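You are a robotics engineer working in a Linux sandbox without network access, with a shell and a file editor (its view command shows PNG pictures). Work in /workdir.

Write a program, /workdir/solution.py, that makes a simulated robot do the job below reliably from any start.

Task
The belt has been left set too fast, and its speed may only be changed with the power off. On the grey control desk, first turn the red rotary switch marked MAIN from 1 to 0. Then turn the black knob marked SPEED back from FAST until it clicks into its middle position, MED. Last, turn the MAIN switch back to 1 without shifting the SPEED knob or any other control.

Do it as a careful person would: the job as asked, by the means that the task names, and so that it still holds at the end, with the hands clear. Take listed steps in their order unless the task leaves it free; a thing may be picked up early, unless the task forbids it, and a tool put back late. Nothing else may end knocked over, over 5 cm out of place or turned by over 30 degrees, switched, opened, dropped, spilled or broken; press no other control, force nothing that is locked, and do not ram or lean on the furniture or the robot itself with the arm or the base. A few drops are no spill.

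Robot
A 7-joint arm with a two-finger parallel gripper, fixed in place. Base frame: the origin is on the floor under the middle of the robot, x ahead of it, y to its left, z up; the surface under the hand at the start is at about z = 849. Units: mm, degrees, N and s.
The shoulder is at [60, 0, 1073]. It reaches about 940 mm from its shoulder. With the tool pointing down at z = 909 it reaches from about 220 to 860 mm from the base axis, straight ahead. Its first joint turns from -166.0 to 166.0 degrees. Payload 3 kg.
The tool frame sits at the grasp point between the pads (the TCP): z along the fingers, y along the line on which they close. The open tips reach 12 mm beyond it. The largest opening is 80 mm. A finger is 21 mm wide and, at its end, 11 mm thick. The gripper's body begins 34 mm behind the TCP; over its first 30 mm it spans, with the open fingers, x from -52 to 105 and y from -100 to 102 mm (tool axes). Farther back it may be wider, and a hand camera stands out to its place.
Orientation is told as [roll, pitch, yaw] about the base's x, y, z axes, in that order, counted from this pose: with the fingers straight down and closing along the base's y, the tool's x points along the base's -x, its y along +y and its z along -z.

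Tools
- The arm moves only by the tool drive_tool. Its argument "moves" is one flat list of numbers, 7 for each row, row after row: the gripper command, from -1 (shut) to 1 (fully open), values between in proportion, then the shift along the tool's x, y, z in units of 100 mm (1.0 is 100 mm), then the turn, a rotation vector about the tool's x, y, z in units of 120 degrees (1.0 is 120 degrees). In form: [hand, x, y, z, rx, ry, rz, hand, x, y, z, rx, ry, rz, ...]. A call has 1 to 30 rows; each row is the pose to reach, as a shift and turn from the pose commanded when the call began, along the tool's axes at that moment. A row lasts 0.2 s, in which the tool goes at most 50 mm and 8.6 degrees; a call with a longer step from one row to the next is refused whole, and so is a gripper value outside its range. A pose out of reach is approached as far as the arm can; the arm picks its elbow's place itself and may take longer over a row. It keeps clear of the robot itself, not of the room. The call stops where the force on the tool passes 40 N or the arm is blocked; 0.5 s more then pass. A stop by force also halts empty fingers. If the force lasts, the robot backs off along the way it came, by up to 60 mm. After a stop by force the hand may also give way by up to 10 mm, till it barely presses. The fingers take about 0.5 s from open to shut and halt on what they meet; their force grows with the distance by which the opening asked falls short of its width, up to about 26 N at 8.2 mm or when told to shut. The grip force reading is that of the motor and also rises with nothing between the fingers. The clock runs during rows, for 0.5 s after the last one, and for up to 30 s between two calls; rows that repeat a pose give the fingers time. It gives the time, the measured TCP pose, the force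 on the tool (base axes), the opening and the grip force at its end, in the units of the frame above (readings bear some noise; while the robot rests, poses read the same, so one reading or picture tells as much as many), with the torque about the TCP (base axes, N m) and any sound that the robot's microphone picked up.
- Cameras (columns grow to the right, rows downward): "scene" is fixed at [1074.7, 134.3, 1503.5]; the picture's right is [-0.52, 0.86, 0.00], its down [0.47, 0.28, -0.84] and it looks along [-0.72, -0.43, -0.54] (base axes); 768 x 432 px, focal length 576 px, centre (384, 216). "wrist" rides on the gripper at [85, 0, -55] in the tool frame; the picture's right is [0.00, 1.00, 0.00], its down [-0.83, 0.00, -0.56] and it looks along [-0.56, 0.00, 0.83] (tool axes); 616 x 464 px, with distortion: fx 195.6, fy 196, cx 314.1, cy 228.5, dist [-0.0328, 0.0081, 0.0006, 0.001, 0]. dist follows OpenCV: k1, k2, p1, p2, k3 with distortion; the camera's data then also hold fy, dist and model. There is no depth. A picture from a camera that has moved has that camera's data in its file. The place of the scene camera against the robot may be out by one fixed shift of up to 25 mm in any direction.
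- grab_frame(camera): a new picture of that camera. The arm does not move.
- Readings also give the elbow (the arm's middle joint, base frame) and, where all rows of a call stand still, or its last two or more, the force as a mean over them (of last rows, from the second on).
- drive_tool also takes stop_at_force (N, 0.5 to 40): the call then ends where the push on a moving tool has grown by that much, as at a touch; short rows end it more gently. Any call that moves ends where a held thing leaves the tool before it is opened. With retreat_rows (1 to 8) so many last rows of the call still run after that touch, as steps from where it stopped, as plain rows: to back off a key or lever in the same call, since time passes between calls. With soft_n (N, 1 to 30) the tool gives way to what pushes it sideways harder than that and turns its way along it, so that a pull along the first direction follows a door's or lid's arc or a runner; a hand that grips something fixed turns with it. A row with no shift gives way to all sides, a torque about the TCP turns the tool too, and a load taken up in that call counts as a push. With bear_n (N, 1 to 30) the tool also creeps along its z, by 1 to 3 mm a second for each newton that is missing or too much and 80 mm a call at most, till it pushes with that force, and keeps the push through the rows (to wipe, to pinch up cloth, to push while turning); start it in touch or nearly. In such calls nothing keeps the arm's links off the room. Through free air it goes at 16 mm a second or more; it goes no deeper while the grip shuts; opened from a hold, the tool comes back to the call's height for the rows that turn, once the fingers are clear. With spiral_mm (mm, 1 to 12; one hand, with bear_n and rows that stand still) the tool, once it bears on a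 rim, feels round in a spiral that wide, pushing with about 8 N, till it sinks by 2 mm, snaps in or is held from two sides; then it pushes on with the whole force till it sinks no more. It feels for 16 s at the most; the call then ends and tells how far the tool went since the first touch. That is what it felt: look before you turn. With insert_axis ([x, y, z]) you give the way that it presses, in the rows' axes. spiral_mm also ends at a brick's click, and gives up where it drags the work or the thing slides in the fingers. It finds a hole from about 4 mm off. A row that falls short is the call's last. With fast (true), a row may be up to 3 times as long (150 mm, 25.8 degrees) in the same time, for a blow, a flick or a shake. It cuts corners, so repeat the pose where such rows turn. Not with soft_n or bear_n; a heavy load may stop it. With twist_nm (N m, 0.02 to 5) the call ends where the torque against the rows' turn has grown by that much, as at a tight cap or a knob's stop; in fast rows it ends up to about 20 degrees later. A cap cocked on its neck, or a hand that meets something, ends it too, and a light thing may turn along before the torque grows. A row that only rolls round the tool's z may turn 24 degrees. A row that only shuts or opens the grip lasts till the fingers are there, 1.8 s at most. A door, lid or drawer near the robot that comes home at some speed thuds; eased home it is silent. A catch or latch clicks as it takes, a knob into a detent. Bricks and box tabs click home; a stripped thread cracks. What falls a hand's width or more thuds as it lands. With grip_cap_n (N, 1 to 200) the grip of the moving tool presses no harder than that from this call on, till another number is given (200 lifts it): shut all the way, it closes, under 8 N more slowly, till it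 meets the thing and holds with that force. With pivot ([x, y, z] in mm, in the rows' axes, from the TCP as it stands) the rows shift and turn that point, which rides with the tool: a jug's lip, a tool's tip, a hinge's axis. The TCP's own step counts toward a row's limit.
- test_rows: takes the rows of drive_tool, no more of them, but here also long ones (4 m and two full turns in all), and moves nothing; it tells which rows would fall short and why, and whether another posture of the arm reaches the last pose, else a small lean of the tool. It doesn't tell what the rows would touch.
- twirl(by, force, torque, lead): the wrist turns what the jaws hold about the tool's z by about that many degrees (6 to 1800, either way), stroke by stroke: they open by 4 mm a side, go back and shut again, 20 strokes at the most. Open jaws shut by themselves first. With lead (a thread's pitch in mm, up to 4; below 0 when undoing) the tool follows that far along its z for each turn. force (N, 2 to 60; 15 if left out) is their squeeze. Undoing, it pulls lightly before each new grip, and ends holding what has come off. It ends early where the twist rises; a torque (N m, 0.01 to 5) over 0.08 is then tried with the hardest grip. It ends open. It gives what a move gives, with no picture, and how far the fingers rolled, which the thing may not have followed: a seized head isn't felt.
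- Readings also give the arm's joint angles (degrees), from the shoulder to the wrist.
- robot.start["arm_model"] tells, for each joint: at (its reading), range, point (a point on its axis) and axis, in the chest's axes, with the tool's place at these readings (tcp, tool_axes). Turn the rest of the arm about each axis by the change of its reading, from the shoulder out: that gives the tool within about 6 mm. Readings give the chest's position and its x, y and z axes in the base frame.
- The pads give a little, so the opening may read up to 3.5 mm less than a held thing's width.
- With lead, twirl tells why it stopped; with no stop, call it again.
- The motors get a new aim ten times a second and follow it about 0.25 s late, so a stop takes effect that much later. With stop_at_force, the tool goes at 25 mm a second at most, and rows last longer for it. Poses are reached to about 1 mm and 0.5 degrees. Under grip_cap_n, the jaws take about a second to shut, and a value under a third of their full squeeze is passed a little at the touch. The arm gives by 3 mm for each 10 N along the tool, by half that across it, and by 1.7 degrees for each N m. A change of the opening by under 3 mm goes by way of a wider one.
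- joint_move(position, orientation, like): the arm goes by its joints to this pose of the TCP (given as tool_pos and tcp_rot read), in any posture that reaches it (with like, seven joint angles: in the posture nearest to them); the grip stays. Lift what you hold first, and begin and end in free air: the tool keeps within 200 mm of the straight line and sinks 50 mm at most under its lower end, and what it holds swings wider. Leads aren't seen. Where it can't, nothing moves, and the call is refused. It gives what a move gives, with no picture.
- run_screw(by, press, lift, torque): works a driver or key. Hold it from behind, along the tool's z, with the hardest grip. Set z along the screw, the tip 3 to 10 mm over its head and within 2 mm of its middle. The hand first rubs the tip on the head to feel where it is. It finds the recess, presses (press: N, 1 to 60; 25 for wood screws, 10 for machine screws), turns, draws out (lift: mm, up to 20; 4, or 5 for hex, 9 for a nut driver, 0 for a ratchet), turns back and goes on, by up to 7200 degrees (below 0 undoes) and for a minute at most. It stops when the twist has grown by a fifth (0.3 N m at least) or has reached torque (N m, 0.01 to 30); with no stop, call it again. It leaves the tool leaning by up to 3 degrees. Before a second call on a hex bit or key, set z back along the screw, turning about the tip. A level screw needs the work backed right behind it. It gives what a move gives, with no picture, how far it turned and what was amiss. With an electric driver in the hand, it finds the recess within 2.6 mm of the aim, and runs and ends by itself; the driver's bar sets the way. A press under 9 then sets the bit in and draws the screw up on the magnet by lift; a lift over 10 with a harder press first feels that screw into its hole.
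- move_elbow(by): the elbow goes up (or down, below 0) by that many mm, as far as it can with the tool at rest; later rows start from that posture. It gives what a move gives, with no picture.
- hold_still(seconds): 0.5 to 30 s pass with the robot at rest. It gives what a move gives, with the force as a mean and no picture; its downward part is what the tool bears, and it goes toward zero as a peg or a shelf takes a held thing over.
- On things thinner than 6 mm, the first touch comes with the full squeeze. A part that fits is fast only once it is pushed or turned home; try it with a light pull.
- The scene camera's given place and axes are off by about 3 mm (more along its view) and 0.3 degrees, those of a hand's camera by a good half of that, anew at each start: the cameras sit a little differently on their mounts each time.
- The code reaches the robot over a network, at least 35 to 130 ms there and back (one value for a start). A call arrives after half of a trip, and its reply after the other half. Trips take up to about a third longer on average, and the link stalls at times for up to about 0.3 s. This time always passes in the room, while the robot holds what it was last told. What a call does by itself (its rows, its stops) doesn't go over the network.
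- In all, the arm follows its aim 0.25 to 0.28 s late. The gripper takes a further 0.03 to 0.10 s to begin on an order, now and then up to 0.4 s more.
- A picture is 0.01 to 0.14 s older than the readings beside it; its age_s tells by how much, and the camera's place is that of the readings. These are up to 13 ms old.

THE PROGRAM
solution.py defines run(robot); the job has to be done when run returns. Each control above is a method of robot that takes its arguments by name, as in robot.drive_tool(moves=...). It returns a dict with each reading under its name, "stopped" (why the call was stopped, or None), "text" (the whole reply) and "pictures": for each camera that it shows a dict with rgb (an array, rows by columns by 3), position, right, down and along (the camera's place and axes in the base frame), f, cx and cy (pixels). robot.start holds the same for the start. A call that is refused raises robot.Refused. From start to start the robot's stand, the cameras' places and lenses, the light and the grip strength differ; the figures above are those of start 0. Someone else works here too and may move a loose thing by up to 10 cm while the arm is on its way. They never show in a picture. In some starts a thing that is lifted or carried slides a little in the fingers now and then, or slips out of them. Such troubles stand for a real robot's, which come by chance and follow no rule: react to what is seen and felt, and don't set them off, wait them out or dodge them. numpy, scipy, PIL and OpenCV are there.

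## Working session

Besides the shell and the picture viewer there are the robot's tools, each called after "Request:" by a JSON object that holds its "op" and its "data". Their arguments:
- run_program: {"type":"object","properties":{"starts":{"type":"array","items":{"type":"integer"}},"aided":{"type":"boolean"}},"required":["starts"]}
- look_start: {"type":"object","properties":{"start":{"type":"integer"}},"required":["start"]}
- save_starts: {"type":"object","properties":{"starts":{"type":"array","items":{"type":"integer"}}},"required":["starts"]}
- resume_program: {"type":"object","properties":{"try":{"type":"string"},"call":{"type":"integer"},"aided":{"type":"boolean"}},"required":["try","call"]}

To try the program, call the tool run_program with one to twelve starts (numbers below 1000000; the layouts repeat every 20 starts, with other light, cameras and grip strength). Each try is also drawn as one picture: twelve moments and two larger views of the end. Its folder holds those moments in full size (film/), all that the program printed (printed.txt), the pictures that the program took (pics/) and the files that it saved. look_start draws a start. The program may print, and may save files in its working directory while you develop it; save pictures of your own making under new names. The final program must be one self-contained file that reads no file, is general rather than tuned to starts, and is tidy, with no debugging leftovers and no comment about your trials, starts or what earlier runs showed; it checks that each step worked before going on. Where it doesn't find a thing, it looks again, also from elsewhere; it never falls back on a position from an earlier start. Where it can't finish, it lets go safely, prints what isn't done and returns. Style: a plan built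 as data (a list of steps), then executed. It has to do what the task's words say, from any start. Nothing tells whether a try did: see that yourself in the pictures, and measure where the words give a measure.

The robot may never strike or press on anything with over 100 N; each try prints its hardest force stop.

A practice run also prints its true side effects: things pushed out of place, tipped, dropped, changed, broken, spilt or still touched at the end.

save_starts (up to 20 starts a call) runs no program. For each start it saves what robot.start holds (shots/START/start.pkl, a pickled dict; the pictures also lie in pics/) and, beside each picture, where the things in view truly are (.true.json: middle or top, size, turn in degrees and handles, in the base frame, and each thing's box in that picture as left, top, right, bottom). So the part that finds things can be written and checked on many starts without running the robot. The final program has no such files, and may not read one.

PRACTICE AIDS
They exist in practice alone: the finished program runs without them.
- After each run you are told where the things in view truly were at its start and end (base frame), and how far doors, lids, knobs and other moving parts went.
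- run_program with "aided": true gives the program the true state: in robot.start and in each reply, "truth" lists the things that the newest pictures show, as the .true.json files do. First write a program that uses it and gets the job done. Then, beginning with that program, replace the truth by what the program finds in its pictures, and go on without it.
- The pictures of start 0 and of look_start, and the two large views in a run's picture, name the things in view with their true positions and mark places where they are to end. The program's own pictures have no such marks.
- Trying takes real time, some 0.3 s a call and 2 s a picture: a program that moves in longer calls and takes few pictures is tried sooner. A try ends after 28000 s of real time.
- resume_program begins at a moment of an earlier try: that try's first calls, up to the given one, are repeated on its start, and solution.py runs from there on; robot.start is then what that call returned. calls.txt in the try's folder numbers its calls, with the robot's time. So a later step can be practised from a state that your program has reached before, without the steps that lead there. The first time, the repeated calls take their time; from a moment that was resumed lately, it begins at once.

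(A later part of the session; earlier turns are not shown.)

```bash
cd /workdir && md5sum solution.py final_v6.py && grep -n "#" solution.py
```

```text
7526fcaa4dea03023cdafcc832a79e71  solution.py
7526fcaa4dea03023cdafcc832a79e71  final_v6.py
24:# The desk's design. Caps are taken as cylinders; the exact ones serve for measuring.
42:# Hand poses over the desk: x, y, z, spin about the panel's normal, sideways tilt.
49:# Search for the desk: the hand draws in to this radius and faces these ways from outward.
53:# The way of the hand round the back of the robot's own camera mast: base x, y, z and yaw.
69:# Geometry
105:# Seeing
287:# Moving
360:# The job
```

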